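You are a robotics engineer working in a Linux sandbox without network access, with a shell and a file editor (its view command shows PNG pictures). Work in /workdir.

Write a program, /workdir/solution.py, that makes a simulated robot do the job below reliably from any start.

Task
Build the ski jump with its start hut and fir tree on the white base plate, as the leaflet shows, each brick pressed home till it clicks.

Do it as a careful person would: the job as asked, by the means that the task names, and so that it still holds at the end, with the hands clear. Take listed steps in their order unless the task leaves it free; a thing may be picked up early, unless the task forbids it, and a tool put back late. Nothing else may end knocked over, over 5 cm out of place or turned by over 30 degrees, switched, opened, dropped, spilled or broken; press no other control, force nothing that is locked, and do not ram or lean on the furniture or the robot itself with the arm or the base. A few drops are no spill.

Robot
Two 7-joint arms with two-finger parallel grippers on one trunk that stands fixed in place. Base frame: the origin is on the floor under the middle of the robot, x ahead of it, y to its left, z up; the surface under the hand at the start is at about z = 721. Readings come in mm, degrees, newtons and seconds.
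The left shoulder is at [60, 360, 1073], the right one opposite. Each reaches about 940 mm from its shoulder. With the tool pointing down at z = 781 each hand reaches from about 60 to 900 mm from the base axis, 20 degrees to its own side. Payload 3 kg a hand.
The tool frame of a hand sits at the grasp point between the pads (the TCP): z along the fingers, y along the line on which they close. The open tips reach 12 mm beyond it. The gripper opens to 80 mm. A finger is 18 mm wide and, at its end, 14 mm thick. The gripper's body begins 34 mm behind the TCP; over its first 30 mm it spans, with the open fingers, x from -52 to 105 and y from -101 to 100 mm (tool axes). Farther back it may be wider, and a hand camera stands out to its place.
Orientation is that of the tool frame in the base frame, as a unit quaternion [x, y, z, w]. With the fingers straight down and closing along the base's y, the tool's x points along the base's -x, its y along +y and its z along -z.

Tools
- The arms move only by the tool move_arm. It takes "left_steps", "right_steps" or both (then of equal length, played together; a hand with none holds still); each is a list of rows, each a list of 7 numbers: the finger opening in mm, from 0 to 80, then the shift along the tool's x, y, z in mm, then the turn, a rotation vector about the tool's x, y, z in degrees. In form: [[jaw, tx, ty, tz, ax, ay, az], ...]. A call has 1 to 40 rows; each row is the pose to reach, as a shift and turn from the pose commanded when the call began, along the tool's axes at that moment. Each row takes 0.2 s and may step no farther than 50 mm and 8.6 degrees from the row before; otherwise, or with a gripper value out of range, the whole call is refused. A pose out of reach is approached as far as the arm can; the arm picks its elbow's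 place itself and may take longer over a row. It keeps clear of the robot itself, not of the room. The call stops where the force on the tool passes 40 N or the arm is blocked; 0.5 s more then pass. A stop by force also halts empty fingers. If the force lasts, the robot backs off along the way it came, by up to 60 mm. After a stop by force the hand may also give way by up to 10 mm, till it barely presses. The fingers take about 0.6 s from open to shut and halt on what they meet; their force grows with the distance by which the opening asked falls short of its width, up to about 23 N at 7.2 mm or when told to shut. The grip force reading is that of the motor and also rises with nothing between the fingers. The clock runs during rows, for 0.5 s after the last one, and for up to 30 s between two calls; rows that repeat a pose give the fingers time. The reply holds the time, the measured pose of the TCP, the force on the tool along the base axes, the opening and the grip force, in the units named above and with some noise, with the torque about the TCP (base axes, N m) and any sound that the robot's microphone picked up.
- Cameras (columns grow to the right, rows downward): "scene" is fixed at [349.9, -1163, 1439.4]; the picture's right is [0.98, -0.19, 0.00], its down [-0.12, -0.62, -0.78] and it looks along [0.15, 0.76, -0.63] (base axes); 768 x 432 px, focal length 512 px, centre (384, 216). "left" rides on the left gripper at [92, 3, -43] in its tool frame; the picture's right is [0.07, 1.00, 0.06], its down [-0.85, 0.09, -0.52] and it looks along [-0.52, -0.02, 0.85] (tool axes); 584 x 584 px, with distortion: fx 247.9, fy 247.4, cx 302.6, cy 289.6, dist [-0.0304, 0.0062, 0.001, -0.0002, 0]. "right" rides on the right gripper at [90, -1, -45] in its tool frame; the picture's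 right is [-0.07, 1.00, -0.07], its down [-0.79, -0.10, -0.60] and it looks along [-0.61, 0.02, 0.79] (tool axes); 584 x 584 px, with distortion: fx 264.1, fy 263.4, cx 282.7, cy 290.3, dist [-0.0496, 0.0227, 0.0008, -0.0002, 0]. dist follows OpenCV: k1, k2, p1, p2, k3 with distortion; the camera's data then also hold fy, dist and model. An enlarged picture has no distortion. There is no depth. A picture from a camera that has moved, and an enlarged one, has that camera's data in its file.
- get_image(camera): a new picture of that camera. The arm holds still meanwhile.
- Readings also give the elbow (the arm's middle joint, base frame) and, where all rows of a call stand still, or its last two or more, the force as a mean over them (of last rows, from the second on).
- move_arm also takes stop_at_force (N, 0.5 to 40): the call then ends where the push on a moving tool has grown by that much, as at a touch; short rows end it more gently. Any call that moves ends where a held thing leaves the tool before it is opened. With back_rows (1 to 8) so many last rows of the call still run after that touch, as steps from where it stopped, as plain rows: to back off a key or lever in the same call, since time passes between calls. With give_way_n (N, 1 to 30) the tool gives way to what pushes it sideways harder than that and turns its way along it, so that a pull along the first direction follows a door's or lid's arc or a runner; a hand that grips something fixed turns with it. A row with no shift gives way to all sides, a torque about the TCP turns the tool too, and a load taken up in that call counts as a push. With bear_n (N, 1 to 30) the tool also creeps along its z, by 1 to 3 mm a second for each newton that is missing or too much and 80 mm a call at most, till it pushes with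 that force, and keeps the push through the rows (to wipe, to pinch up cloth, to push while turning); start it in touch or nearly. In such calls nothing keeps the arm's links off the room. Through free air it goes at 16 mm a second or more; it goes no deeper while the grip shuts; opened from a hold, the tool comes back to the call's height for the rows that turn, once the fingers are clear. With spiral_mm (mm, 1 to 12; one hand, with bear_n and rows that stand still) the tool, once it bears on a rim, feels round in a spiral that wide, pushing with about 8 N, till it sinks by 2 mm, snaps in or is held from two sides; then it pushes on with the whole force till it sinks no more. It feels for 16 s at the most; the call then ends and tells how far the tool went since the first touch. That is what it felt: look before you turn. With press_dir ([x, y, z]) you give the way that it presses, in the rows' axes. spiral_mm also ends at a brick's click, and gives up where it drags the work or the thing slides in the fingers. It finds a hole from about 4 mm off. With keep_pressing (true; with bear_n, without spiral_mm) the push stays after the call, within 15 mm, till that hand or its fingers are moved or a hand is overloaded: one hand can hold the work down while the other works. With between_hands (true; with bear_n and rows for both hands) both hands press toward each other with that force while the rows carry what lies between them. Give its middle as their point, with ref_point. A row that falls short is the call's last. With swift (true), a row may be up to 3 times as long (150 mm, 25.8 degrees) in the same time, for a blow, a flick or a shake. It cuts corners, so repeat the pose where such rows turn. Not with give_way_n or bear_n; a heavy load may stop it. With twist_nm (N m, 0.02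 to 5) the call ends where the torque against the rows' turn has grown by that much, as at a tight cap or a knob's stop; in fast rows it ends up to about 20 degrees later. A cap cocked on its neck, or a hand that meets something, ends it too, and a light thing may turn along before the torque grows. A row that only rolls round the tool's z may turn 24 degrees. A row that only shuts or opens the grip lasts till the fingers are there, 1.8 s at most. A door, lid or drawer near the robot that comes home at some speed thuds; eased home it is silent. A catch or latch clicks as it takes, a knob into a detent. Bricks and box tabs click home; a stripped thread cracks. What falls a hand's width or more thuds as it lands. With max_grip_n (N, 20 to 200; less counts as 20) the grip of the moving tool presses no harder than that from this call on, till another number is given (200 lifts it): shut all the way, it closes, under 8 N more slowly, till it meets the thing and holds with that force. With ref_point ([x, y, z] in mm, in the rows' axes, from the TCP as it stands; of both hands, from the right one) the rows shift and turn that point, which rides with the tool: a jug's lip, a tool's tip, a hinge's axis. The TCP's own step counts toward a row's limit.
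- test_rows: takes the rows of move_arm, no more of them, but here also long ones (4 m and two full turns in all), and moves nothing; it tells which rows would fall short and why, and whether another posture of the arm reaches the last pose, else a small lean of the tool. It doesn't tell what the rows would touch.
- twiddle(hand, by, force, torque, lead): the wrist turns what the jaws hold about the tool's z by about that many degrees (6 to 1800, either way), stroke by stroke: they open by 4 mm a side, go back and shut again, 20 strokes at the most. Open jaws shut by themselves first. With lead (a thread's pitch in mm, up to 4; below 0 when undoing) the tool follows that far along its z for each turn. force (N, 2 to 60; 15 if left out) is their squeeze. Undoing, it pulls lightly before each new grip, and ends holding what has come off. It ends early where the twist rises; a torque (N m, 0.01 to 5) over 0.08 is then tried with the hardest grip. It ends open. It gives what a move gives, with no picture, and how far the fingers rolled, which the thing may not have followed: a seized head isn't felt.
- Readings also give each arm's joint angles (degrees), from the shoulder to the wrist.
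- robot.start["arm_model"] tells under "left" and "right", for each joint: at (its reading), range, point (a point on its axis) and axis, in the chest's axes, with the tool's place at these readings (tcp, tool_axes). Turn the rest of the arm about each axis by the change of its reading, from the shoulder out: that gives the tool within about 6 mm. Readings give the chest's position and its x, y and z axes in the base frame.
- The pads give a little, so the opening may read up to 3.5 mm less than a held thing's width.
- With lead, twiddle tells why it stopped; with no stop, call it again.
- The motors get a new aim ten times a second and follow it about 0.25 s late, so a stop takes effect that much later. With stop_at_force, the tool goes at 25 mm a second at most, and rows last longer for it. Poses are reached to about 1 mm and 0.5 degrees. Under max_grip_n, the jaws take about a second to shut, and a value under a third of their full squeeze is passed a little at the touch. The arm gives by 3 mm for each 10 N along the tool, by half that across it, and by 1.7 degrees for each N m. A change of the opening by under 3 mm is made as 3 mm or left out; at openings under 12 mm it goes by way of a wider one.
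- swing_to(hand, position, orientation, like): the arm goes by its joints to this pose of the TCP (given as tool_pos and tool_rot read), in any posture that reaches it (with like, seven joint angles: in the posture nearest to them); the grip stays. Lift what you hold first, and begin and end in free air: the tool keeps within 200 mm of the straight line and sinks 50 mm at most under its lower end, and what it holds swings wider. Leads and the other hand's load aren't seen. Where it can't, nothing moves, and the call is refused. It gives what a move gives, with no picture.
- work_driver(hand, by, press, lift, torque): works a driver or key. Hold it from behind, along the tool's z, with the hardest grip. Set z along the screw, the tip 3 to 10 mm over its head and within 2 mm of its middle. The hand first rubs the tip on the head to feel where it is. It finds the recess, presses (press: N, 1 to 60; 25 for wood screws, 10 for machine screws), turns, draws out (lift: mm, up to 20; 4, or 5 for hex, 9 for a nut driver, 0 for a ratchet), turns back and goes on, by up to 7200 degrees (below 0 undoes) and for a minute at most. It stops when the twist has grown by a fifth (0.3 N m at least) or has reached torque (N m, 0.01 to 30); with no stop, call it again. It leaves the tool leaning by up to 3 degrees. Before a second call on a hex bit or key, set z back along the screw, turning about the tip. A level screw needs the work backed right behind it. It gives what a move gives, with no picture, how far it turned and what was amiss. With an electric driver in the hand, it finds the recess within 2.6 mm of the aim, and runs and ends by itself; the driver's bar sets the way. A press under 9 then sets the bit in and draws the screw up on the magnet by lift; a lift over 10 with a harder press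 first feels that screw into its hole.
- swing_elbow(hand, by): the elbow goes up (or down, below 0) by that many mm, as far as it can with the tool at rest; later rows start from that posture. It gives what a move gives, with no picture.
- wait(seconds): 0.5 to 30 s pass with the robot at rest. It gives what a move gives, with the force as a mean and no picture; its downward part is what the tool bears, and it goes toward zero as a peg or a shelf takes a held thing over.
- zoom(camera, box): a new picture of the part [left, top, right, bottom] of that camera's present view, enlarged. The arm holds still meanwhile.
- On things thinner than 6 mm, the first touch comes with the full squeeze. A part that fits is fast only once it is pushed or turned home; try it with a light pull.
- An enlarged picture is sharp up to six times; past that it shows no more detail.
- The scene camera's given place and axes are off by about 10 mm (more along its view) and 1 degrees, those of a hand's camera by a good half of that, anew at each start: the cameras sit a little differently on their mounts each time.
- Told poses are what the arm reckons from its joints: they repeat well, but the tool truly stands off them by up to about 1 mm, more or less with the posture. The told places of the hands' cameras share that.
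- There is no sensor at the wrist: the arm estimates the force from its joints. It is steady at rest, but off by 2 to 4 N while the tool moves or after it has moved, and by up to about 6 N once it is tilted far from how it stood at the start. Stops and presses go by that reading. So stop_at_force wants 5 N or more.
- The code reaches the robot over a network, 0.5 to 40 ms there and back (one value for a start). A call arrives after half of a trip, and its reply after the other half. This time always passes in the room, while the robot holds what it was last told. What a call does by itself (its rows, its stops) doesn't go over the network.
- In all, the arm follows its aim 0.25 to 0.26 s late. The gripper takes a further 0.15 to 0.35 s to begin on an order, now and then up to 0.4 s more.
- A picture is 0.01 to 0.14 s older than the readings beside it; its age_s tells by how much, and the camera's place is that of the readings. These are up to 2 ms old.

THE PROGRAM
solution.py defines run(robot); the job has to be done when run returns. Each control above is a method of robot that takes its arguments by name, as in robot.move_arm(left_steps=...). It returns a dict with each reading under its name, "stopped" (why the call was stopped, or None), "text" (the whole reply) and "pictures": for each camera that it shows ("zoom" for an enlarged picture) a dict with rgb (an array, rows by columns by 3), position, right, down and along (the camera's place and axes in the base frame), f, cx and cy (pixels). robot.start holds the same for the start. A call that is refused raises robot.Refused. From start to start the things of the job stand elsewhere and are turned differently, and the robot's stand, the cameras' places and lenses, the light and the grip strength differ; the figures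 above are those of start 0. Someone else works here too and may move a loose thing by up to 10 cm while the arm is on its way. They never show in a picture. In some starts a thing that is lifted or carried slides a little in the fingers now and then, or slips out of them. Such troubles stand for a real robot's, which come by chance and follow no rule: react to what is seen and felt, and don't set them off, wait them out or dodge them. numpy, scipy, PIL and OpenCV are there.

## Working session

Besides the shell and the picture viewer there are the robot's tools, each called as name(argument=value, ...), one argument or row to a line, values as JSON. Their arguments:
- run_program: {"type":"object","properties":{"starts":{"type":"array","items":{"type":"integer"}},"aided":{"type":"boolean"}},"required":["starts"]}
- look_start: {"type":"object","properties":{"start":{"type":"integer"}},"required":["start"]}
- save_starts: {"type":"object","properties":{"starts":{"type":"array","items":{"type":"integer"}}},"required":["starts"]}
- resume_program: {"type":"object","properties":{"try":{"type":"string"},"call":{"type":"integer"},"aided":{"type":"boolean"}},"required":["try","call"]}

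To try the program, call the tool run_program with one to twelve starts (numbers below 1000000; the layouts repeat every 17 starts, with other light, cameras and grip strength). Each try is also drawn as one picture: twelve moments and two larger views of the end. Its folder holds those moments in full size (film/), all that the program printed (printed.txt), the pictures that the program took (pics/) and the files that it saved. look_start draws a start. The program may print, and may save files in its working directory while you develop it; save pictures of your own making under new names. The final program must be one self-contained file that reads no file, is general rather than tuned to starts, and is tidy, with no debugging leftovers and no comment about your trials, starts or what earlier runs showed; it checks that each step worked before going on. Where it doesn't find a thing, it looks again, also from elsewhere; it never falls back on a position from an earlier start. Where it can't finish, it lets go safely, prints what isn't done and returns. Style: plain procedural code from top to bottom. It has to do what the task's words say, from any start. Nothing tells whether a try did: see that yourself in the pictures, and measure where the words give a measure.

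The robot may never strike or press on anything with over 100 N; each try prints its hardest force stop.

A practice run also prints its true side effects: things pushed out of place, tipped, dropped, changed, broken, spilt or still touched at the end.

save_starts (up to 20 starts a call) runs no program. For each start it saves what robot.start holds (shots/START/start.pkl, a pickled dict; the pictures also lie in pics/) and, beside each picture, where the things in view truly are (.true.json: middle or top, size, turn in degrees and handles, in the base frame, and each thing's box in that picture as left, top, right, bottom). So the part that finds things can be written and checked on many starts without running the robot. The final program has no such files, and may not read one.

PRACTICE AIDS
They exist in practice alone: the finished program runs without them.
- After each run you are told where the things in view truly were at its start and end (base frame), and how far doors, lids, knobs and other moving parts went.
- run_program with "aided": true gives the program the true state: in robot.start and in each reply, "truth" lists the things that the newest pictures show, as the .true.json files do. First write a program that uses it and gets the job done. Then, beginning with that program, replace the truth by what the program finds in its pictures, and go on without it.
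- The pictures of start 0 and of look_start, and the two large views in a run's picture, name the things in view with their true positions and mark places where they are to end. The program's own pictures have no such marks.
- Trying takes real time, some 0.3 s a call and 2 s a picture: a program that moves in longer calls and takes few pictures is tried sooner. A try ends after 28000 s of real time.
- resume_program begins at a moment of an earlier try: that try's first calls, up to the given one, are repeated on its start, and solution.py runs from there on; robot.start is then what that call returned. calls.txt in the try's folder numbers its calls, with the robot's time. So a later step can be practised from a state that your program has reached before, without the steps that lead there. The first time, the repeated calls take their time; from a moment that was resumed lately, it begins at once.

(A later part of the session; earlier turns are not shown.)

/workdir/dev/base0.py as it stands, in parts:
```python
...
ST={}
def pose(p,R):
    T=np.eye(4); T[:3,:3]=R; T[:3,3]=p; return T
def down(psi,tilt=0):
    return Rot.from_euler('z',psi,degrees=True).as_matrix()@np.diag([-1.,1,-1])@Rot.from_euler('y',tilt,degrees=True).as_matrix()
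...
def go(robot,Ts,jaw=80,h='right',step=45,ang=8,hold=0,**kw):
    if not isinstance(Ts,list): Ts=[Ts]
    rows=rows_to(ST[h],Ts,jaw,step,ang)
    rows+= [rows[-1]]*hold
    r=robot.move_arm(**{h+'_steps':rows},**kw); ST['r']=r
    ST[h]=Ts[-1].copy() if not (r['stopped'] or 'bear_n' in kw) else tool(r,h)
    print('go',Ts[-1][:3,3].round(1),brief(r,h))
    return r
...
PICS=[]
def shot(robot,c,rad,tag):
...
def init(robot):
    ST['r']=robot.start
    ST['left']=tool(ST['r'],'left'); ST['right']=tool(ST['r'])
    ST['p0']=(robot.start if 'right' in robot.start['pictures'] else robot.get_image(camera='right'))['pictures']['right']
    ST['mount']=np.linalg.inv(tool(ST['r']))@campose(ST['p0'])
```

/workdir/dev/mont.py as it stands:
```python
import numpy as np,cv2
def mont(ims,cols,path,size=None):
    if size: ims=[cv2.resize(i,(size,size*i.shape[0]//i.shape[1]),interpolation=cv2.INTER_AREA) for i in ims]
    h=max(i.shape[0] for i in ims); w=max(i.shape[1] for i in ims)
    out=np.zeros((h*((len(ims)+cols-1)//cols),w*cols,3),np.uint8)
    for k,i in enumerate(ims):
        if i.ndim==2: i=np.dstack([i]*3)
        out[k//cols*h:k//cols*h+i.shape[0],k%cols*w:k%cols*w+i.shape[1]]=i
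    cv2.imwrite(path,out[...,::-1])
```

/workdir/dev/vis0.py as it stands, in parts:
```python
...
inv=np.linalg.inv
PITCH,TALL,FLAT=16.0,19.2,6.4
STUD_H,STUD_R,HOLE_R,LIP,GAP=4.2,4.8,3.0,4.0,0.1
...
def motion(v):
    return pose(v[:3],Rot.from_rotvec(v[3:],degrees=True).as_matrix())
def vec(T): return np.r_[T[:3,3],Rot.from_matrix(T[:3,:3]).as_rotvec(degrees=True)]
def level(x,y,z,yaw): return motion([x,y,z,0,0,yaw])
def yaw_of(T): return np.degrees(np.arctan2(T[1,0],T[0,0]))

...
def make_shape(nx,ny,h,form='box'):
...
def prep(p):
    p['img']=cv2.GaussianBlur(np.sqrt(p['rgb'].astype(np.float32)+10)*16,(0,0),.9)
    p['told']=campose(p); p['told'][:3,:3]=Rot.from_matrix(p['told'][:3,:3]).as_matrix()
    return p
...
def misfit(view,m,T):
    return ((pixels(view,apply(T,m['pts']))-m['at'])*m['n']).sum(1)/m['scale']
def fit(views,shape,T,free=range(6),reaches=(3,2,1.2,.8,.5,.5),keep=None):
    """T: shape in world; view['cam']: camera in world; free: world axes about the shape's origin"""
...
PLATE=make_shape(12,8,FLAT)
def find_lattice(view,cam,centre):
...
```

View /workdir/pics/a.png

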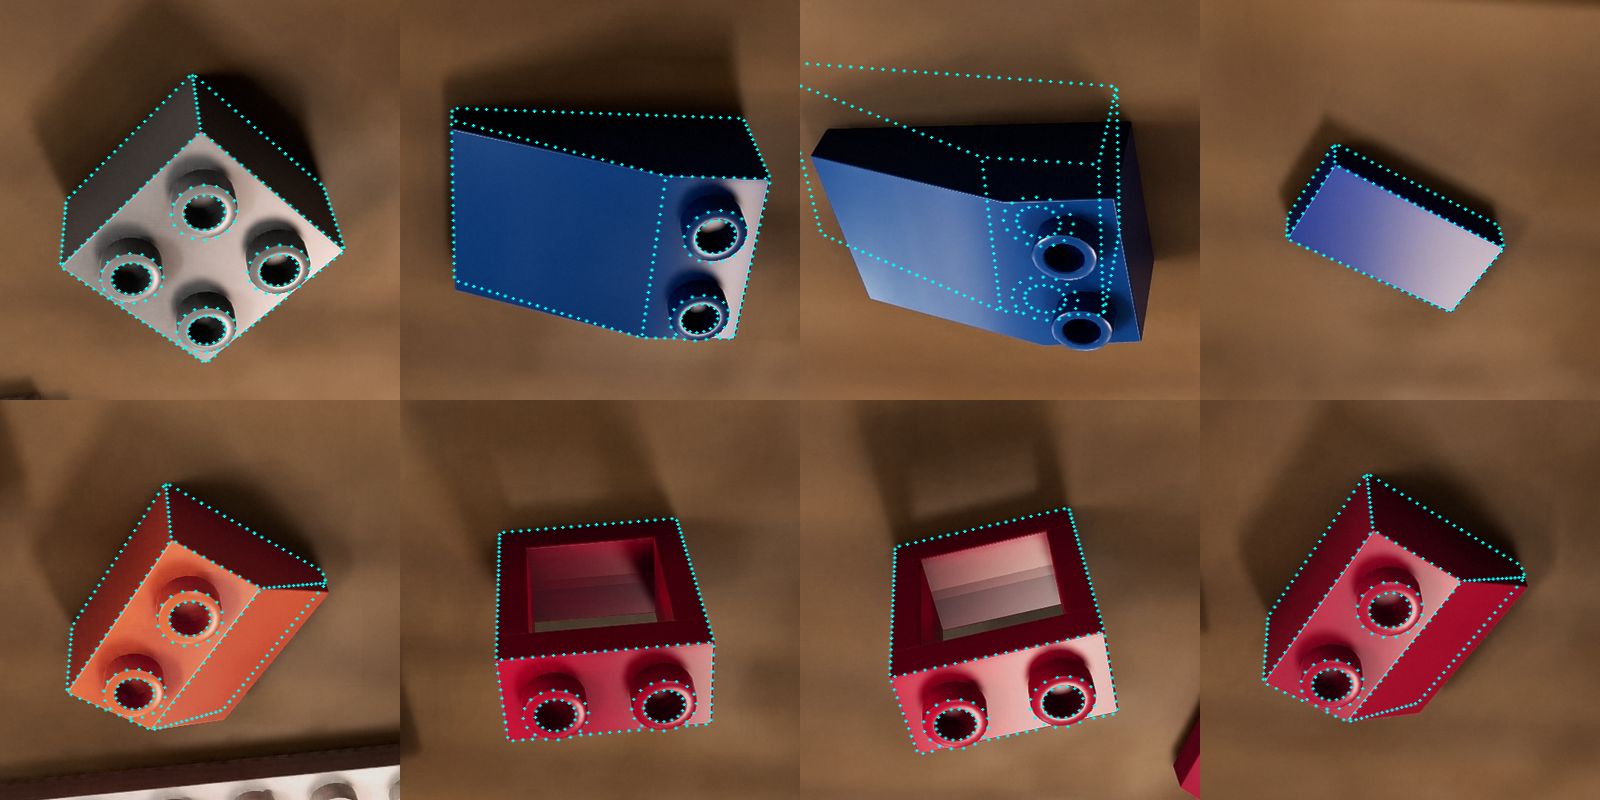

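```bash
cd /workdir; sed -i 's/STUD_H,STUD_R,HOLE_R,LIP,GAP=.*/STUD_H,STUD_R,HOLE_R,LIP,GAP=4.2,4.65,2.85,6.4,0.1/' dev/vis0.py
sed -i 's/^ST={}/ST={}\nnp.set_printoptions(suppress=True,precision=2,linewidth=170)/' dev/base0.py
cat > dev/e2.py <<'E'
def calib(robot,c):
    V=[];obs=[]
    for psi,h,dx,dy,rx,ry in ((0,170,-60,50,0,0),(-60,110,20,-30,0,0),(40,120,0,0,25,0),(40,120,0,0,-25,0),(40,150,-30,-30,0,-15),(40,120,30,30,0,25),(130,110,-30,30,0,0),(130,110,0,-60,0,0)):
        R=down(psi)@motion([0,0,0,rx,ry,0])[:3,:3]
        T=pose(c-R[:,2]*h+[dx,dy,0],R)
        if ry>0: T=pose(c+[dx,dy,h],R)
        go(robot,T,hold=3)
        v=prep(shot(robot,c,np.array([90,90,0]),'platez'))
        T,n=find_lattice(v,v['told'],c+[0,0,10]); W=v['told']@T
        if abs(yaw_of(W)+45)>90: W=W@level(0,0,0,180)
        v['cam']=v['told']
        W2,sc,ms=fit([v],PLATE,W,reaches=(1,.7,.5,.5))
        V.append(v); obs.append(inv(v['told'])@W2)
    def res(x):
        E=motion(x[:6]); W=level(*x[6:])
        return np.concatenate([vec(inv(W)@v['told']@E@o)*[1,1,1,3,3,3] for v,o in zip(V,obs)])
    r=least_squares(res,np.r_[np.zeros(6),c,-50]); print(r.x.round(3).tolist()); print(r.fun.reshape(-1,6))
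    return motion(r.x[:6]),level(*r.x[6:])
def save(robot):
    for p in PICS: p.pop('img',None)
    pickle.dump((robot.start,PICS),open('d.pkl','wb'))
def run(robot):
    init(robot)
    TR=robot.start['truth']
    go(robot,pose([400,330,1050],down(0)),h='left')
    pl=TR[0]; c=np.array(pl['centre'])
    E,W=calib(robot,c)
    go(robot,pose([430,-340,850],down(40)),jaw=0)
    go(robot,pose([430,-340,745],down(40)),jaw=0,hold=3)
    shot(robot,None,0,'closed')
    r=go(robot,pose([430,-340,725],down(40)),jaw=0,step=1,stop_at_force=6)
    z=r['right_tool_pos'][2]
    for dz in (3,2,1,0,-1,-2,-3,-5):
        go(robot,pose([430,-340,z+dz],down(40)),jaw=0,hold=3)
    robot.zoom(camera='scene',box=[290,170,418,260])
    go(robot,pose([430,-340,850],down(40)),jaw=80)
    for t in (TR[11],TR[12]):
        c=np.array(t['centre'])
        T=pose(c+[0,0,45],down(25))
        go(robot,[level(0,0,50,0)@ST['right'],level(0,0,50,0)@T,T],hold=3)
        shot(robot,c,np.array([25,25,25]),t['name'])
    go(robot,pose([500,-400,880],down(40)),jaw=80)
    save(robot)
E
cat dev/base0.py dev/vis0.py dev/e2.py > solution.py
```

```text
(no output)
```

run_program(
  starts=[0],
  aided=true,
)

```text
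start 0: the program ran to its end; ended at 54 s after 36 calls; force stops 0; side effects: none; picture: runs/007_start0/film.png
truly, at the start (base frame, mm): white base plate middle [567.0, -448.0, 727.0], turned 130.0 degrees; grey two-by-four brick middle [541.0, -629.0, 733.0], turned 136.0 degrees; grey two-by-two brick middle [401.0, -418.0, 733.0], turned 82.0 degrees; blue two-by-three sloped brick middle [388.0, -249.0, 733.0], turned -58.0 degrees; red two-by-four brick middle [648.0, -668.0, 733.0], turned -125.0 degrees; blue two-by-three sloped brick middle [702.0, -613.0, 733.0], turned 59.0 degrees; grey two-by-two brick middle [586.0, -704.0, 733.0], turned 142.0 degrees; blue two-by-three sloped brick middle [782.0, -771.0, 733.0], turned -55.0 degrees; blue one-by-two building tile middle [349.0, -337.0, 724.0], turned -86.0 degrees; orange two-by-two sloped brick middle [519.0, -551.0, 733.0], turned 93.0 degrees; yellow three-by-four building plate middle [796.0, -636.0, 727.0], turned 25.0 degrees; red one-by-two window frame middle [641.0, -577.0, 743.0], turned -51.0 degrees; red one-by-two window frame middle [435.0, -138.0, 743.0], turned 139.0 degrees; black two-by-four building plate middle [282.0, -148.0, 727.0], turned -54.0 degrees; brown two-by-two brick middle [484.0, -265.0, 733.0], turned -61.0 degrees; red two-by-two sloped brick middle [527.0, -307.0, 733.0], turned 92.0 degrees
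truly, at the end (base frame, mm): white base plate middle [567.0, -448.0, 727.0], turned 130.0 degrees; grey two-by-four brick middle [541.0, -629.0, 733.0], turned 136.0 degrees; grey two-by-two brick middle [401.0, -418.0, 733.0], turned 82.0 degrees; blue two-by-three sloped brick middle [388.0, -249.0, 733.0], turned -58.0 degrees; red two-by-four brick middle [648.0, -668.0, 733.0], turned -125.0 degrees; blue two-by-three sloped brick middle [702.0, -613.0, 733.0], turned 59.0 degrees; grey two-by-two brick middle [586.0, -704.0, 733.0], turned 142.0 degrees; blue two-by-three sloped brick middle [782.0, -771.0, 733.0], turned -55.0 degrees; blue one-by-two building tile middle [349.0, -337.0, 724.0], turned -86.0 degrees; orange two-by-two sloped brick middle [519.0, -551.0, 733.0], turned 93.0 degrees; yellow three-by-four building plate middle [796.0, -636.0, 727.0], turned 25.0 degrees; red one-by-two window frame middle [641.0, -577.0, 743.0], turned -51.0 degrees; red one-by-two window frame middle [435.0, -138.0, 743.0], turned 139.0 degrees; black two-by-four building plate middle [282.0, -148.0, 727.0], turned -54.0 degrees; brown two-by-two brick middle [484.0, -265.0, 733.0], turned -61.0 degrees; red two-by-two sloped brick middle [527.0, -307.0, 733.0], turned 92.0 degrees
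.41  0.06]
 [ 9.22 -0.06 -0.21 -0.39  0.23 -0.01]
 [-1.54 -1.78  0.76  0.18 -0.31 -0.01]
 [-1.24 -1.28 -0.92  0.68  0.13 -0.06]
 [-1.12 -1.35 -0.85  0.08 -0.21 -0.02]
 [-1.47 -1.06  0.95  0.22  0.24 -0.01]
 [-0.14  3.7   0.06 -0.01  0.28  0.01]
 [-0.29  3.65  0.14  0.26  0.41  0.04]]
go [ 430. -340.  850.] t=27.9 p=[429.5, -339.6, 849.9] e=[39.99 -0.07 -0.15] F=[-0.9, -0.6, 0.5] M=[0.02, -0.1, 0.08] o=0.0 g=17.9 []
go [ 430. -340.  745.] t=29.6 p=[430.1, -340.8, 744.8] e=[40.13  0.11  0.04] F=[-0.9, -0.1, 0.1] M=[-0.05, -0.08, 0.11] o=0.0 g=17.8 []
go [ 430. -340.  725.] t=33.0 p=[429.1, -340.5, 733.5] e=[40.13  0.11  0.04] F=[-0.3, -0.6, 0.2] M=[0.05, 0.03, 0.05] o=0.0 g=17.3 ["stopped in row 14 (right hand): the force on the tool changed by as much as was asked; the commanded pose now lies on the row's line, as far along as the tool got"]
go [ 430.  -340.   736.5] t=34.4 p=[430.3, -339.6, 736.4] e=[40.13  0.11  0.04] F=[0.2, -0.6, -0.2] M=[-0.01, 0.03, -0.06] o=0.0 g=17.6 []
go [ 430.  -340.   735.5] t=35.7 p=[430.4, -339.8, 735.7] e=[40.13  0.11  0.04] F=[0.3, -0.4, 0.1] M=[0.04, -0.05, 0.03] o=0.0 g=17.6 []
go [ 430.  -340.   734.5] t=37.0 p=[430.2, -339.8, 734.3] e=[40.13  0.11  0.04] F=[-0.1, 0.2, 0.0] M=[-0.15, -0.03, 0.01] o=0.0 g=18.4 []
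go [ 430.  -340.   733.5] t=38.3 p=[430.4, -339.8, 733.5] e=[40.13  0.11  0.04] F=[0.0, 0.0, -0.3] M=[-0.08, 0.08, -0.07] o=0.0 g=17.2 []
go [ 430.  -340.   732.5] t=39.6 p=[430.4, -339.8, 733.5] e=[40.13  0.    0.  ] F=[-0.5, -0.3, 2.7] M=[-0.06, 0.06, -0.05] o=0.0 g=17.9 []
go [ 430.  -340.   731.5] t=40.9 p=[430.4, -339.8, 733.5] e=[40.13  0.    0.  ] F=[-1.3, -0.4, 5.8] M=[-0.04, 0.1, -0.06] o=0.0 g=17.4 []
go [ 430.  -340.   730.5] t=42.2 p=[430.4, -339.8, 733.5] e=[40.13  0.    0.  ] F=[-2.0, -0.6, 8.8] M=[-0.04, 0.12, -0.05] o=0.0 g=17.5 []
go [ 430.  -340.   728.5] t=43.5 p=[430.4, -339.8, 733.5] e=[40.13  0.    0.  ] F=[-3.3, -1.0, 14.8] M=[-0.03, 0.18, -0.06] o=0.0 g=18.1 []
go [ 430. -340.  850.] t=44.8 p=[430.2, -339.6, 849.6] e=[39.99 -0.03 -0.25] F=[-0.4, 0.3, 0.3] M=[0.02, -0.05, 0.03] o=80.0 g=0.1 []
go [ 641. -577.  788.] t=48.3 p=[641.2, -577.0, 788.1] e=[24.96 -0.34 -0.07] F=[-0.2, 0.4, 0.1] M=[-0.06, -0.04, 0.0] o=80.0 g=0.0 []
go [ 435. -138.  788.] t=52.5 p=[435.6, -137.8, 788.2] e=[24.96 -0.22 -0.05] F=[-1.1, 0.2, -0.4] M=[-0.1, -0.16, 0.12] o=80.0 g=0.0 []
go [ 500. -400.  880.] t=54.4 p=[500.3, -400.6, 880.0] e=[40.24 -0.19  0.18] F=[-1.6, 0.4, -1.0] M=[-0.04, -0.07, 0.05] o=80.0 g=0.0 []
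```

```bash
cd /workdir; d=$(ls -d runs/* | tail -1); cat $d/printed.txt | cut -c1-250 | sed -n 10,22p; python3 -c "
import sys,glob; sys.path.insert(0,'dev')
from mont import *
F=sorted(glob.glob('$d/pics/*.png'))[-4:]
mont([cv2.imread(f)[...,::-1] for f in F],2,'pics/a.png',584)
"
```

```text
[-4.666, -4.441, 15.203, -0.035, 0.001, -0.363, 568.146, -450.735, 721.421, -49.88]
[[-3.42 -1.82  0.08  0.16 -0.41  0.06]
 [ 9.22 -0.06 -0.21 -0.39  0.23 -0.01]
 [-1.54 -1.78  0.76  0.18 -0.31 -0.01]
 [-1.24 -1.28 -0.92  0.68  0.13 -0.06]
 [-1.12 -1.35 -0.85  0.08 -0.21 -0.02]
 [-1.47 -1.06  0.95  0.22  0.24 -0.01]
 [-0.14  3.7   0.06 -0.01  0.28  0.01]
 [-0.29  3.65  0.14  0.26  0.41  0.04]]
go [ 430. -340.  850.] t=27.9 p=[429.5, -339.6, 849.9] e=[39.99 -0.07 -0.15] F=[-0.9, -0.6, 0.5] M=[0.02, -0.1, 0.08] o=0.0 g=17.9 []
go [ 430. -340.  745.] t=29.6 p=[430.1, -340.8, 744.8] e=[40.13  0.11  0.04] F=[-0.9, -0.1, 0.1] M=[-0.05, -0.08, 0.11] o=0.0 g=17.8 []
go [ 430. -340.  725.] t=33.0 p=[429.1, -340.5, 733.5] e=[40.13  0.11  0.04] F=[-0.3, -0.6, 0.2] M=[0.05, 0.03, 0.05] o=0.0 g=17.3 ["stopped in row 14 (right hand): the force on the tool changed by as much as was asked; the commanded pose now lies on
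go [ 430.  -340.   736.5] t=34.4 p=[430.3, -339.6, 736.4] e=[40.13  0.11  0.04] F=[0.2, -0.6, -0.2] M=[-0.01, 0.03, -0.06] o=0.0 g=17.6 []
```

View /workdir/pics/a.png

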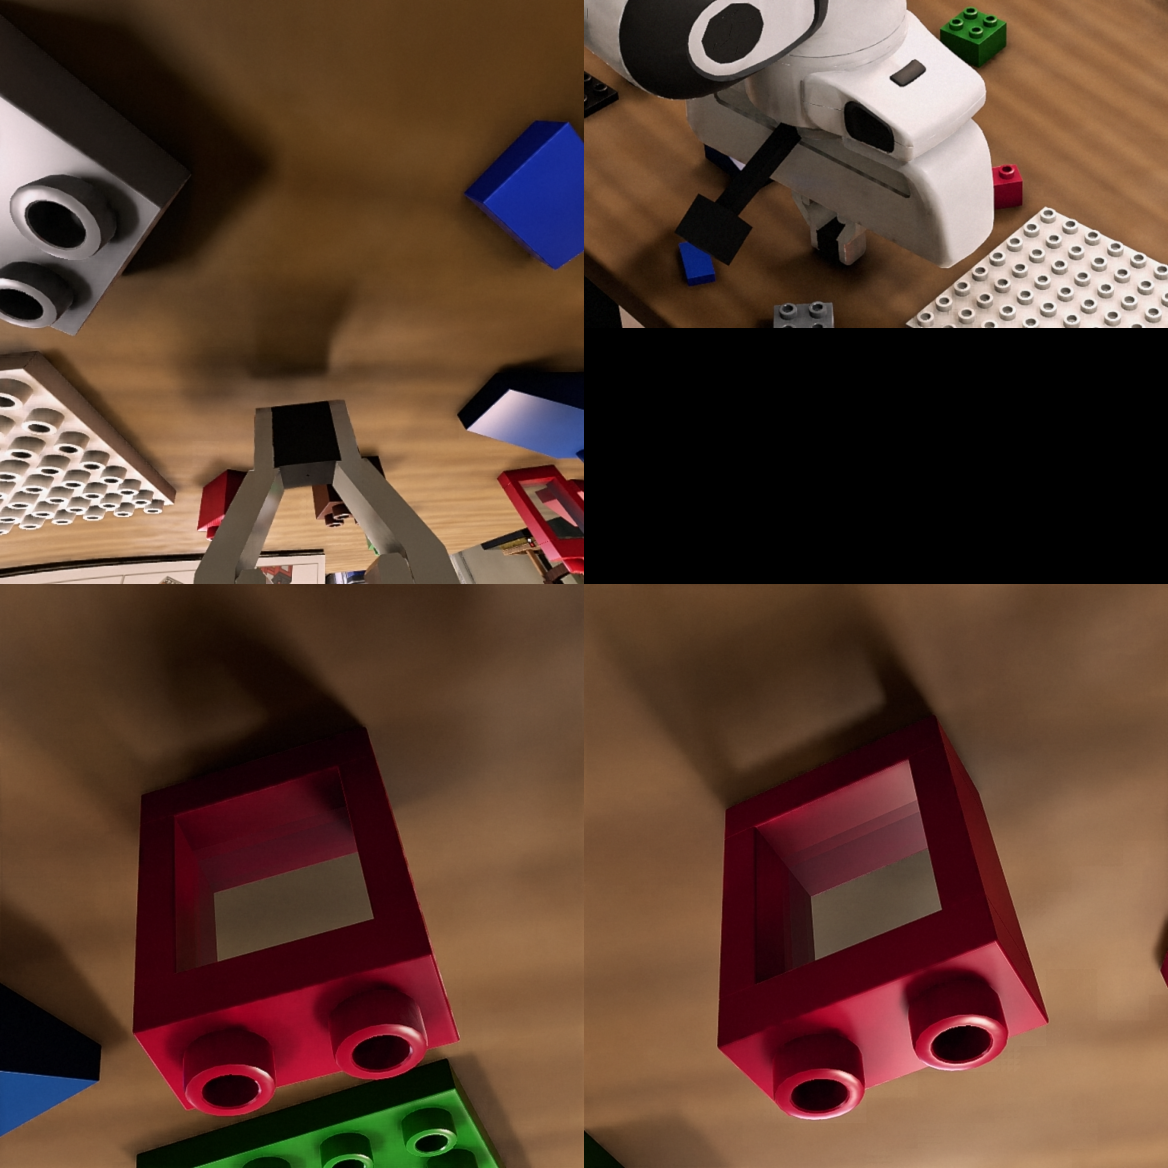

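```bash
cd /workdir; cat > dev/g3.py <<'E'
exec(open('dev/base0.py').read()); exec(open('dev/vis0.py').read()); exec(open('dev/mont.py').read())
s,P=pickle.load(open('runs/006_start0/d.pkl','rb'))
s,P2=pickle.load(open('runs/007_start0/d.pkl','rb'))
V=[prep(P[i]) for i in (1,3,5,7,9)]+[prep(p) for i,p in enumerate(P2[:8]) if i!=1]
obs=[];items=[]
for v in V:
    T,n=find_lattice(v,v['told'],[567,-448,741])
    W=v['told']@T
    if abs(yaw_of(W)+45)>90: W=W@level(0,0,0,180)
    v['cam']=v['told']
    W2,sc,ms=fit([v],PLATE,W,reaches=(1,.7,.5,.5))
    obs.append(inv(v['told'])@W2); items.append([v,(12,8,'F'),obs[-1]])
def res(x):
    E=motion(x[:6]); W=level(*x[6:])
    return np.concatenate([vec(inv(W)@v['told']@E@o)*[1,1,1,3,3,3] for v,o in zip(V,obs)])
r=least_squares(res,np.r_[np.zeros(6),567,-448,721,-50]); print(r.x); print(r.fun.reshape(-1,6))
E=motion(r.x[:6])
SH={'two-by-four brick':(4,2,'T'),'two-by-two brick':(2,2,'T'),'two-by-three sloped':(3,2,'T','slope'),'two-by-two sloped':(2,2,'T','slope'),'tile':(2,1,'F','tile'),'three-by-four':(4,3,'F'),'window':(2,1,'W'),'two-by-four building':(4,2,'F')}
def mk(a): return make_shape(a[0],a[1],{'T':TALL,'F':FLAT,'W':2*TALL}[a[2]],*a[3:])
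items=items[:5]
for p,t in list(zip(P[10:],s['truth'][1:]))+list(zip(P2[-2:],s['truth'][11:13])):
    a=[v for k,v in SH.items() if k in t['name']][0]; sh=mk(a)
    v=prep(p); v['cam']=v['told']@E
    W,sc,ms=fit([v],sh,level(*t['centre'][:2],r.x[8],t['yaw']),free=(0,1,5))
    W2,sc2,ms=fit([v],sh,W,reaches=(1,.7,.5,.5))
    print(t['name'],t['centre'],t['yaw'],vec(W),round(sc,2),vec(inv(W)@W2),round(sc2,2))
    items.append([v,a,inv(v['cam'])@W2])
names='STUD_H STUD_R HOLE_R LIP GAP TALL FLAT'.split()
for sub in (items[5:],items[:5]):
  for it in range(4):
    A=np.eye(7)*1;b=np.zeros(7)
    for item in sub:
        v,a,T=item; v['cam']=np.eye(4); sh=mk(a)
        T,sc,ms=fit([v],sh,T,reaches=(.7,.5,.5)); item[2]=T; m=ms[0]
        r0=misfit(v,m,T); w=m['w']/(1+(r0/.15)**2)**2
        J=[(misfit(v,m,T@motion(d*.01))-r0)/.01 for d in np.eye(6)]
        for n in names:
            globals()[n]+=1e-5; J.append((misfit(v,dict(m,pts=mk(a)['edges'][m['idx'],:3]),T)-r0)/1e-5); globals()[n]-=1e-5
        J=np.array(J).T; H=J.T@(w[:,None]*J); g=J.T@(w*r0)
        K=H[6:,:6]@inv(H[:6,:6]); A+=H[6:,6:]-K@H[:6,6:]; b+=g[6:]-K@g[:6]
    for n,d in zip(names,-np.linalg.solve(A,b)): globals()[n]+=d
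    print({n:round(float(globals()[n]),3) for n in names})
E
python3 dev/g3.py
```

```text
[  -2.29   -2.12   17.39    0.07   -0.08   -0.2   567.24 -447.28  721.    -50.04]
[[ 0.04 -0.13 -0.12  0.03 -0.   -0.02]
 [-0.1   0.15 -0.15 -0.04  0.06  0.01]
 [ 0.05  0.03  0.11  0.05  0.07  0.  ]
 [ 0.15 -0.11 -0.1   0.05  0.16 -0.03]
 [-0.23 -0.15  0.15  0.02  0.24  0.03]
 [ 0.14 -0.01  0.01 -0.02 -0.08  0.04]
 [-0.02 -0.28  0.01  0.08 -0.18 -0.13]
 [ 0.    0.21  0.06  0.14  0.26  0.11]
 [ 0.15  0.07 -0.06 -0.27  0.05  0.01]
 [-0.23 -0.02 -0.24 -0.13  0.15 -0.04]
 [ 0.05  0.01  0.23 -0.14 -0.07 -0.01]
 [ 0.01  0.22  0.1   0.13  0.06  0.01]]
grey two-by-four brick [541.0, -629.0, 733.0] 136.0 [ 541.97 -627.56  721.      0.      0.    136.06] 0.77 [-0.15 -0.54 -0.74 -0.08  0.18 -0.03] 0.85
grey two-by-two brick [401.0, -418.0, 733.0] 82.0 [ 401.09 -417.01  721.      0.      0.     82.36] 0.75 [ 0.57 -0.35 -1.06  0.15 -0.16  0.14] 0.84
blue two-by-three sloped brick [388.0, -249.0, 733.0] -58.0 [ 388.47 -248.12  721.      0.      0.    -57.83] 0.7 [ 0.04  0.36 -0.78 -0.41 -0.57 -0.38] 0.79
red two-by-four brick [648.0, -668.0, 733.0] -125.0 [ 648.88 -666.37  721.     -0.     -0.   -125.02] 0.71 [-0.56  0.06 -0.67 -0.17  0.36  0.02] 0.77
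blue two-by-three sloped brick [702.0, -613.0, 733.0] 59.0 [ 702.14 -611.31  721.      0.      0.     59.47] 0.73 [ 0.67 -0.09 -0.93  0.46 -0.59 -0.02] 0.84
grey two-by-two brick [586.0, -704.0, 733.0] 142.0 [ 586.44 -702.39  721.      0.      0.    142.19] 0.73 [-0.16 -0.79 -1.07 -0.15 -0.09 -0.23] 0.83
blue two-by-three sloped brick [782.0, -771.0, 733.0] -55.0 [ 782.95 -770.29  721.      0.      0.    -54.75] 0.82 [ 0.26  0.48 -0.54  0.   -0.48 -0.19] 0.89
blue one-by-two building tile [349.0, -337.0, 724.0] -86.0 [ 349.3  -336.68  721.      0.      0.    -85.9 ] 0.69 [-0.62  0.66 -1.85 -1.55  0.37  0.51] 0.93
orange two-by-two sloped brick [519.0, -551.0, 733.0] 93.0 [ 519.68 -549.61  721.      0.      0.     93.16] 0.77 [ 0.44 -0.32 -0.74 -0.01 -0.59  0.13] 0.85
yellow three-by-four building plate [796.0, -636.0, 727.0] 25.0 [ 795.5  -635.24  721.      0.      0.     24.73] 0.75 [ 1.01  0.06 -1.14  0.09 -0.19  0.05] 0.89
red one-by-two window frame [641.0, -577.0, 743.0] -51.0 [ 640.91 -576.24  721.      0.      0.    -50.85] 0.63 [-0.32  0.98 -1.83 -0.41  0.13  0.16] 0.86
red one-by-two window frame [435.0, -138.0, 743.0] 139.0 [ 435.21 -137.06  721.      0.      0.    138.48] 0.74 [-0.11 -0.74 -1.51  0.46 -0.22 -0.15] 0.84
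black two-by-four building plate [282.0, -148.0, 727.0] -54.0 [ 282.04 -147.73  721.      0.      0.    -54.11] 0.69 [ 0.03  0.22 -0.75 -1.03 -0.49 -0.32] 0.74
brown two-by-two brick [484.0, -265.0, 733.0] -61.0 [ 484.19 -264.31  721.      0.      0.    -61.06] 0.67 [-0.04  0.74 -1.51 -0.37 -0.24 -0.05] 0.79
red two-by-two sloped brick [527.0, -307.0, 733.0] 92.0 [ 526.87 -306.61  721.      0.      0.     91.89] 0.74 [ 0.49 -0.3  -0.95  0.32 -0.5   0.2 ] 0.84
red one-by-two window frame [641.0, -577.0, 743.0] -51.0 [ 641.71 -575.59  721.      0.      0.    -50.98] 0.84 [ 0.05  0.31 -0.45 -0.4  -0.03 -0.02] 0.89
red one-by-two window frame [435.0, -138.0, 743.0] 139.0 [ 435.5  -136.74  721.      0.      0.    138.29] 0.75 [-0.06 -0.5  -0.72  0.37 -0.21  0.08] 0.86
{'STUD_H': 4.174, 'STUD_R': 4.631, 'HOLE_R': 2.919, 'LIP': 6.76, 'GAP': 0.215, 'TALL': 19.107, 'FLAT': 6.351}
{'STUD_H': 4.168, 'STUD_R': 4.625, 'HOLE_R': 2.94, 'LIP': 6.877, 'GAP': 0.257, 'TALL': 19.075, 'FLAT': 6.314}
{'STUD_H': 4.168, 'STUD_R': 4.624, 'HOLE_R': 2.948, 'LIP': 6.92, 'GAP': 0.274, 'TALL': 19.065, 'FLAT': 6.285}
{'STUD_H': 4.169, 'STUD_R': 4.623, 'HOLE_R': 2.951, 'LIP': 6.936, 'GAP': 0.282, 'TALL': 19.06, 'FLAT': 6.272}
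{'STUD_H': 4.2, 'STUD_R': 4.616, 'HOLE_R': 2.884, 'LIP': 6.936, 'GAP': 0.21, 'TALL': 19.06, 'FLAT': 6.237}
{'STUD_H': 4.201, 'STUD_R': 4.612, 'HOLE_R': 2.856, 'LIP': 6.936, 'GAP': 0.19, 'TALL': 19.06, 'FLAT': 6.21}
{'STUD_H': 4.195, 'STUD_R': 4.61, 'HOLE_R': 2.842, 'LIP': 6.936, 'GAP': 0.182, 'TALL': 19.06, 'FLAT': 6.185}
{'STUD_H': 4.186, 'STUD_R': 4.609, 'HOLE_R': 2.835, 'LIP': 6.936, 'GAP': 0.179, 'TALL': 19.06, 'FLAT': 6.161}
```

```bash
cd /workdir; sed -i 's/STUD_H,STUD_R,HOLE_R,LIP,GAP=.*/STUD_H,STUD_R,HOLE_R,LIP,GAP=4.15,4.62,2.9,7.0,0.25/' dev/vis0.py
cat > dev/e3.py <<'E'
E=motion([-2.29,-2.12,17.39,0.07,-0.08,-0.2]); W0=level(567.24,-447.28,721.,-50.04)
MT=motion([90.45,-1.15,-45.35,-31.87,-27.42,91.6]); M=MT@E
def save(robot):
    for p in PICS: p.pop('img',None)
    pickle.dump((robot.start,PICS),open('d.pkl','wb'))
def look(robot,c,rad,tag):
    ST['mount']=M
    v=prep(shot(robot,c,np.array(rad),tag)); v['cam']=v['told']@E; v['tool']=v['told']@inv(MT); return v
def up(d): return level(0,0,d,0)
def pick(robot,sh,B,tip,psi=180,width=31.5,dx=0):
    G=pose([dx,0,12.3+tip],down(psi))
    T=up(70)@B@G
    a,b=yaw_of(ST['right']@level(0,0,0,180)),yaw_of(T@level(0,0,0,180))
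    a=(a+135)%360-135; b=(b+135)%360-135
    go(robot,up(max(0,830-ST['right'][2,3]))@ST['right'],jaw=width+14)
    go(robot,[pose((T[:3,3]+ST['right'][:3,3])/2+[0,0,30],down((a+b)/2)),T],jaw=width+14,hold=2)
    v=look(robot,B[:3,3]+[0,0,10],[35,35,12],'pre')
    B,sc,_=fit([v],sh,B,free=(0,1,5)); B,sc,_=fit([v],sh,B,free=(0,1,2,5),reaches=(1,.5,.5)); print('brick',vec(B),sc)
    go(robot,[up(25)@B@G,B@G],jaw=width+14,step=15,hold=1)
    go(robot,B@G,jaw=0,hold=1)
    go(robot,up(70)@B@G,jaw=0,hold=1,step=25)
    return inv(G)
def aim(robot,sh,H,Tg):
    T=up(10)@W0@Tg@inv(H)
    a,b=yaw_of(ST['right']@level(0,0,0,180)),yaw_of(T@level(0,0,0,180))
    a=(a+135)%360-135; b=(b+135)%360-135
    z=max(830,T[2,3]+30)
    go(robot,[pose(np.r_[ST['right'][:2,3],z],down(a)),pose(np.r_[(T[:2,3]+ST['right'][:2,3])/2,z],down((a+b)/2)),up(z-T[2,3])@T],jaw=0)
    go(robot,T,jaw=0,hold=3,step=20)
    v=look(robot,(T@H)[:3,3]+[0,0,10],[25,25,12],'held'); v['H']=H
    B,sc,_=fit([v],sh,v['tool']@H); print('held',vec(inv(v['tool']@H)@B),sc)
    H=inv(v['tool'])@B
    v=look(robot,W0[:3,3],[200,200,0],'site')
    W,sc,_=fit([v],PLATE,W0,reaches=(1.5,1,.7,.5,.5)); print('plate',vec(inv(W0)@W),sc,'tool-cmd',vec(inv(ST['right'])@v['tool']))
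    return W@Tg@inv(H)@inv(v['tool'])@ST['right']
def run(robot):
    init(robot)
    go(robot,pose([400,330,1050],down(0)),h='left')
    sh=make_shape(4,2,TALL)
    H=pick(robot,sh,level(541.5,-628,721,-44),6)
    T=aim(robot,sh,H,level(-64,-32,6.4,0))
    for dz in (6,4.5,3.5,2.5,1.5,.5,-.5,-2,-3.5,-5,-6.5,-8):
        go(robot,up(dz)@T,jaw=0,hold=2)
    look(robot,T[:3,3],[35,35,12],'pressed')
    go(robot,T,jaw=0,hold=2)
    go(robot,T,jaw=45,hold=2)
    sh=make_shape(2,2,TALL)
    H=pick(robot,sh,level(401,-417,721,-98),6)
    T=aim(robot,sh,H,level(-16,-32,6.4,0))
    go(robot,up(5.5)@T,jaw=0,hold=2)
    r=go(robot,up(5.5)@T,jaw=0,hold=8,bear_n=25)
    print(r.keys())
    look(robot,T[:3,3],[35,35,12],'pressed')
    go(robot,T,jaw=45,hold=2)
    go(robot,up(60)@T,jaw=45)
    save(robot)
E
cat dev/base0.py dev/vis0.py dev/e3.py > solution.py
```

```text
(no output)
```

run_program(
  starts=[0],
  aided=true,
)

```text
start 0: the program ran to its end; ended at 50 s after 41 calls; force stops 2, the hardest at 86 N; side effects: none; picture: runs/008_start0/film.png
truly, at the start (base frame, mm): white base plate middle [567.0, -448.0, 727.0], turned 130.0 degrees; grey two-by-four brick middle [541.0, -629.0, 733.0], turned 136.0 degrees; grey two-by-two brick middle [401.0, -418.0, 733.0], turned 82.0 degrees; blue two-by-three sloped brick middle [388.0, -249.0, 733.0], turned -58.0 degrees; red two-by-four brick middle [648.0, -668.0, 733.0], turned -125.0 degrees; blue two-by-three sloped brick middle [702.0, -613.0, 733.0], turned 59.0 degrees; grey two-by-two brick middle [586.0, -704.0, 733.0], turned 142.0 degrees; blue two-by-three sloped brick middle [782.0, -771.0, 733.0], turned -55.0 degrees; blue one-by-two building tile middle [349.0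, -337.0, 724.0], turned -86.0 degrees; orange two-by-two sloped brick middle [519.0, -551.0, 733.0], turned 93.0 degrees; yellow three-by-four building plate middle [796.0, -636.0, 727.0], turned 25.0 degrees; red one-by-two window frame middle [641.0, -577.0, 743.0], turned -51.0 degrees; red one-by-two window frame middle [435.0, -138.0, 743.0], turned 139.0 degrees; black two-by-four building plate middle [282.0, -148.0, 727.0], turned -54.0 degrees; brown two-by-two brick middle [484.0, -265.0, 733.0], turned -61.0 degrees; red two-by-two sloped brick middle [527.0, -307.0, 733.0], turned 92.0 degrees
truly, at the end (base frame, mm): white base plate middle [564.0, -451.0, 727.0], turned 130.0 degrees; grey two-by-four brick middle [540.0, -654.0, 733.0], turned 135.0 degrees; grey two-by-two brick middle [530.0, -459.0, 739.0], turned 130.0 degrees; blue two-by-three sloped brick middle [388.0, -249.0, 733.0], turned -58.0 degrees; red two-by-four brick middle [648.0, -668.0, 733.0], turned -125.0 degrees; blue two-by-three sloped brick middle [702.0, -613.0, 733.0], turned 59.0 degrees; grey two-by-two brick middle [586.0, -704.0, 733.0], turned 142.0 degrees; blue two-by-three sloped brick middle [782.0, -771.0, 733.0], turned -55.0 degrees; blue one-by-two building tile middle [349.0, -337.0, 724.0], turned -86.0 degrees; orange two-by-two sloped brick middle [519.0, -551.0, 733.0], turned 93.0 degrees; yellow three-by-four building plate middle [796.0, -636.0, 727.0], turned 25.0 degrees; red one-by-two window frame middle [641.0, -577.0, 743.0], turned -51.0 degrees; red one-by-two window frame middle [435.0, -138.0, 743.0], turned 139.0 degrees; black two-by-four building plate middle [282.0, -148.0, 727.0], turned -54.0 degrees; brown two-by-two brick middle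 [484.0, -265.0, 733.0], turned -61.0 degrees; red two-by-two sloped brick middle [527.0, -307.0, 733.0], turned 92.0 degrees
 -0.     -0.    -97.71] 0.9031442820006736
go [ 400.8 -417.   739.4] t=38.0 p=[400.3, -415.7, 739.7] e=[82.13 -0.15  0.17] F=[0.5, 0.1, -1.1] M=[-0.09, 0.04, -0.02] o=45.0 g=0.0 ['stops so far: 1, the hardest at 86 N']
go [ 400.8 -417.   739.4] t=39.3 p=[400.3, -415.8, 739.7] e=[82.13 -0.15  0.17] F=[0.4, 0.0, -1.2] M=[-0.07, 0.04, -0.01] o=31.0 g=23.0 ['stops so far: 1, the hardest at 86 N']
go [ 400.8 -417.   809.4] t=40.6 p=[400.0, -415.5, 810.1] e=[82.13 -0.15  0.17] F=[-0.9, 0.0, 0.1] M=[-0.01, -0.12, 0.02] o=31.0 g=23.1 ['stops so far: 1, the hardest at 86 N']
go [ 532.4 -455.6  830. ] t=42.5 p=[532.0, -455.1, 830.9] e=[130.05   0.11  -0.3 ] F=[-1.1, 0.1, 0.2] M=[0.04, -0.05, 0.04] o=31.0 g=22.8 ['stops so far: 1, the hardest at 86 N']
go [ 532.4 -455.6  755.7] t=44.4 p=[531.4, -454.5, 756.3] e=[129.95  -0.1   -0.21] F=[-0.1, -0.5, -0.2] M=[-0.05, 0.03, -0.02] o=31.0 g=23.2 ['stops so far: 1, the hardest at 86 N']
held [ 1.    0.   -0.47  0.18 -0.2   0.19] 0.8673939213139527
plate [-0.72 -0.67  0.2  -0.   -0.03  0.01] 0.516111413303319 tool-cmd [-1.29  0.01 -0.97  0.22 -0.08  0.06]
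go [ 531.7 -455.7  750.9] t=45.6 p=[530.7, -454.5, 751.5] e=[129.95  -0.36   0.04] F=[0.2, -0.5, -0.2] M=[0.08, 0.16, 0.08] o=31.0 g=23.0 ['stops so far: 1, the hardest at 86 N']
go [ 531.7 -455.7  750.9] t=48.0 p=[531.8, -454.5, 744.9] e=[129.95  -0.15  -0.06] F=[-6.3, 1.1, 25.3] M=[-0.13, 0.01, 0.03] o=31.0 g=23.0 ['heard: click', 'stops so far: 1, the hardest at 86 N']
dict_keys(['stopped', 'text', 'clock', 'left_tool_pos', 'left_tool_rot', 'left_wrist_force', 'left_mean force', 'left_torque', 'left_opening', 'left_grasp_force', 'left_joint angles', 'left_elbow', 'right_tool_pos', 'right_tool_rot', 'right_wrist_force', 'right_mean force', 'right_torque', 'right_opening', 'right_grasp_force', 'right_joint angles', 'right_elbow', "right joints allow a turn about the tool's z of", 'chest position', 'chest axes', 'heard', 'stops so far', 'truth', 'pictures'])
go [ 531.7 -455.7  745.4] t=48.9 p=[532.9, -454.7, 743.9] e=[129.95   0.     0.  ] F=[-0.4, -0.2, 1.9] M=[-0.06, -0.12, 0.03] o=45.0 g=0.0 ['stops so far: 2, the hardest at 86 N', 'stopped in row 3 (right hand): the force on the tool passed its limit at 65 N (the readings are from after the stop); the commanded pose is now the measured one']
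go [ 531.7 -455.7  805.4] t=50.0 p=[531.2, -455.3, 805.2] e=[129.94  -0.23   0.87] F=[-0.2, -0.1, -0.9] M=[-0.08, 0.04, 0.04] o=45.0 g=0.2 ['stops so far: 2, the hardest at 86 N']
```

```bash
cd /workdir; d=$(ls -d runs/* | tail -1); cat $d/printed.txt | cut -c1-250 | sed -n 4,25p; python3 -c "
import sys,glob; sys.path.insert(0,'dev')
from mont import *
F=sorted(glob.glob('$d/pics/*zoom.png'))
mont([cv2.imread(F[i])[...,::-1] for i in (1,2,3,5,6,7)],3,'pics/a.png',480)
"
```

```text
brick [ 541.74 -627.8   720.79    0.      0.    -44.52] 0.08334177364945482
go [ 541.7 -627.8  739.1] t=10.9 p=[543.3, -629.8, 755.6] e=[135.34   0.4    1.57] F=[-6.6, 4.7, 35.2] M=[-0.79, 1.02, -0.1] o=46.5 g=0.9 []
go [ 541.7 -627.8  739.1] t=11.9 p=[543.9, -635.2, 755.9] e=[134.83   0.69   1.95] F=[-0.1, -0.3, 3.3] M=[-0.17, 0.07, 0.0] o=32.5 g=0.4 ['stops so far: 1, the hardest at 86 N', 'stopped in row 1 (right hand): the force on the tool passed its limit a
go [ 541.7 -627.8  809.1] t=13.2 p=[541.3, -626.9, 808.6] e=[135.33  -0.3   -0.12] F=[-0.8, 0.4, 0.0] M=[-0.06, -0.08, 0.07] o=0.0 g=17.4 ['stops so far: 1, the hardest at 86 N']
go [ 501.6 -418.8  830. ] t=15.1 p=[500.3, -417.4, 830.9] e=[130.2    0.15   0.06] F=[-0.6, 0.0, -0.5] M=[-0.06, -0.07, 0.08] o=0.0 g=18.0 ['stops so far: 1, the hardest at 86 N']
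go [ 501.6 -418.8  755.7] t=17.0 p=[500.5, -417.5, 755.9] e=[130.31  -0.05  -0.1 ] F=[-1.9, 0.4, -0.4] M=[-0.14, -0.2, 0.03] o=0.0 g=17.8 ['stops so far: 1, the hardest at 86 N']
held [-4.99 -0.73 -1.54 -0.37  2.55  1.91] 0.1521559779027898
plate [-0.04 -0.31  0.03  0.02  0.07  0.  ] 0.7488784212302722 tool-cmd [-1.7  -0.02 -0.16  0.09 -0.01 -0.29]
go [ 505.4 -423.2  753.4] t=18.2 p=[504.9, -422.1, 754.6] e=[127.88   2.26  -0.6 ] F=[-1.1, 0.0, -0.5] M=[-0.15, 0.04, 0.04] o=0.0 g=18.2 ['stops so far: 1, the hardest at 86 N']
go [ 505.4 -423.2  751.9] t=19.4 p=[504.8, -422.2, 752.7] e=[127.88   2.26  -0.6 ] F=[-1.0, -0.2, -0.2] M=[-0.03, 0.01, 0.07] o=0.0 g=17.8 ['stops so far: 1, the hardest at 86 N']
go [ 505.4 -423.2  750.9] t=20.5 p=[504.9, -422.1, 751.6] e=[127.88   2.26  -0.6 ] F=[-0.7, 0.0, 0.1] M=[-0.01, -0.04, 0.16] o=0.0 g=18.0 ['stops so far: 1, the hardest at 86 N']
go [ 505.4 -423.2  749.9] t=21.6 p=[504.9, -422.0, 750.5] e=[127.88   2.26  -0.6 ] F=[-0.5, 0.1, 0.3] M=[-0.03, -0.02, 0.12] o=0.0 g=18.0 ['stops so far: 1, the hardest at 86 N']
go [ 505.4 -423.2  748.9] t=22.7 p=[504.9, -422.2, 749.6] e=[127.88   2.26  -0.6 ] F=[-0.2, 0.0, 0.2] M=[0.0, -0.03, 0.05] o=0.0 g=18.4 ['stops so far: 1, the hardest at 86 N']
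go [ 505.4 -423.2  747.9] t=23.8 p=[505.1, -422.1, 748.5] e=[127.88   2.26  -0.6 ] F=[-0.5, -0.2, 0.7] M=[-0.01, 0.01, 0.07] o=0.0 g=18.3 ['stops so far: 1, the hardest at 86 N']
go [ 505.4 -423.2  746.9] t=24.9 p=[504.9, -422.0, 747.6] e=[127.88   2.26  -0.6 ] F=[-1.0, -0.2, 0.4] M=[0.02, -0.13, 0.09] o=0.0 g=18.6 ['stops so far: 1, the hardest at 86 N']
go [ 505.4 -423.2  745.4] t=26.1 p=[505.0, -422.1, 746.1] e=[127.88   2.26  -0.6 ] F=[-0.8, -0.4, 0.4] M=[-0.02, -0.1, 0.08] o=0.0 g=17.8 ['stops so far: 1, the hardest at 86 N']
go [ 505.4 -423.2  743.9] t=27.2 p=[505.1, -422.1, 744.8] e=[127.88   2.26  -0.6 ] F=[-1.0, 0.2, 0.6] M=[-0.08, -0.04, 0.14] o=0.0 g=18.4 ['stops so far: 1, the hardest at 86 N']
go [ 505.4 -423.2  742.4] t=28.3 p=[505.4, -422.2, 744.3] e=[127.88   2.26  -0.6 ] F=[-0.8, -0.1, 3.2] M=[0.01, 0.03, 0.06] o=0.0 g=18.0 ['stops so far: 1, the hardest at 86 N']
go [ 505.4 -423.2  740.9] t=29.4 p=[505.2, -422.1, 744.1] e=[127.88   2.26  -0.6 ] F=[-1.6, 0.3, 6.2] M=[0.0, 0.07, 0.03] o=0.0 g=18.3 ['stops so far: 1, the hardest at 86 N']
go [ 505.4 -423.2  739.4] t=30.5 p=[505.2, -422.1, 744.1] e=[127.88   2.26  -0.6 ] F=[-0.9, 0.1, 10.7] M=[-0.02, 0.11, 0.04] o=0.0 g=18.3 ['stops so far: 1, the hardest at 86 N']
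go [ 505.4 -423.2  747.4] t=31.7 p=[504.2, -421.9, 748.4] e=[127.88   2.26  -0.6 ] F=[-1.1, 0.7, -0.4] M=[0.04, -0.2, -0.03] o=0.0 g=18.4 ['stops so far: 1, the hardest at 86 N']
go [ 505.4 -423.2  747.4] t=33.2 p=[504.2, -422.0, 748.4] e=[127.88   2.26  -0.6 ] F=[-1.1, 0.7, -0.4] M=[0.05, -0.19, -0.05] o=45.0 g=0.1 ['stops so far: 1, the hardest at 86 N']
```

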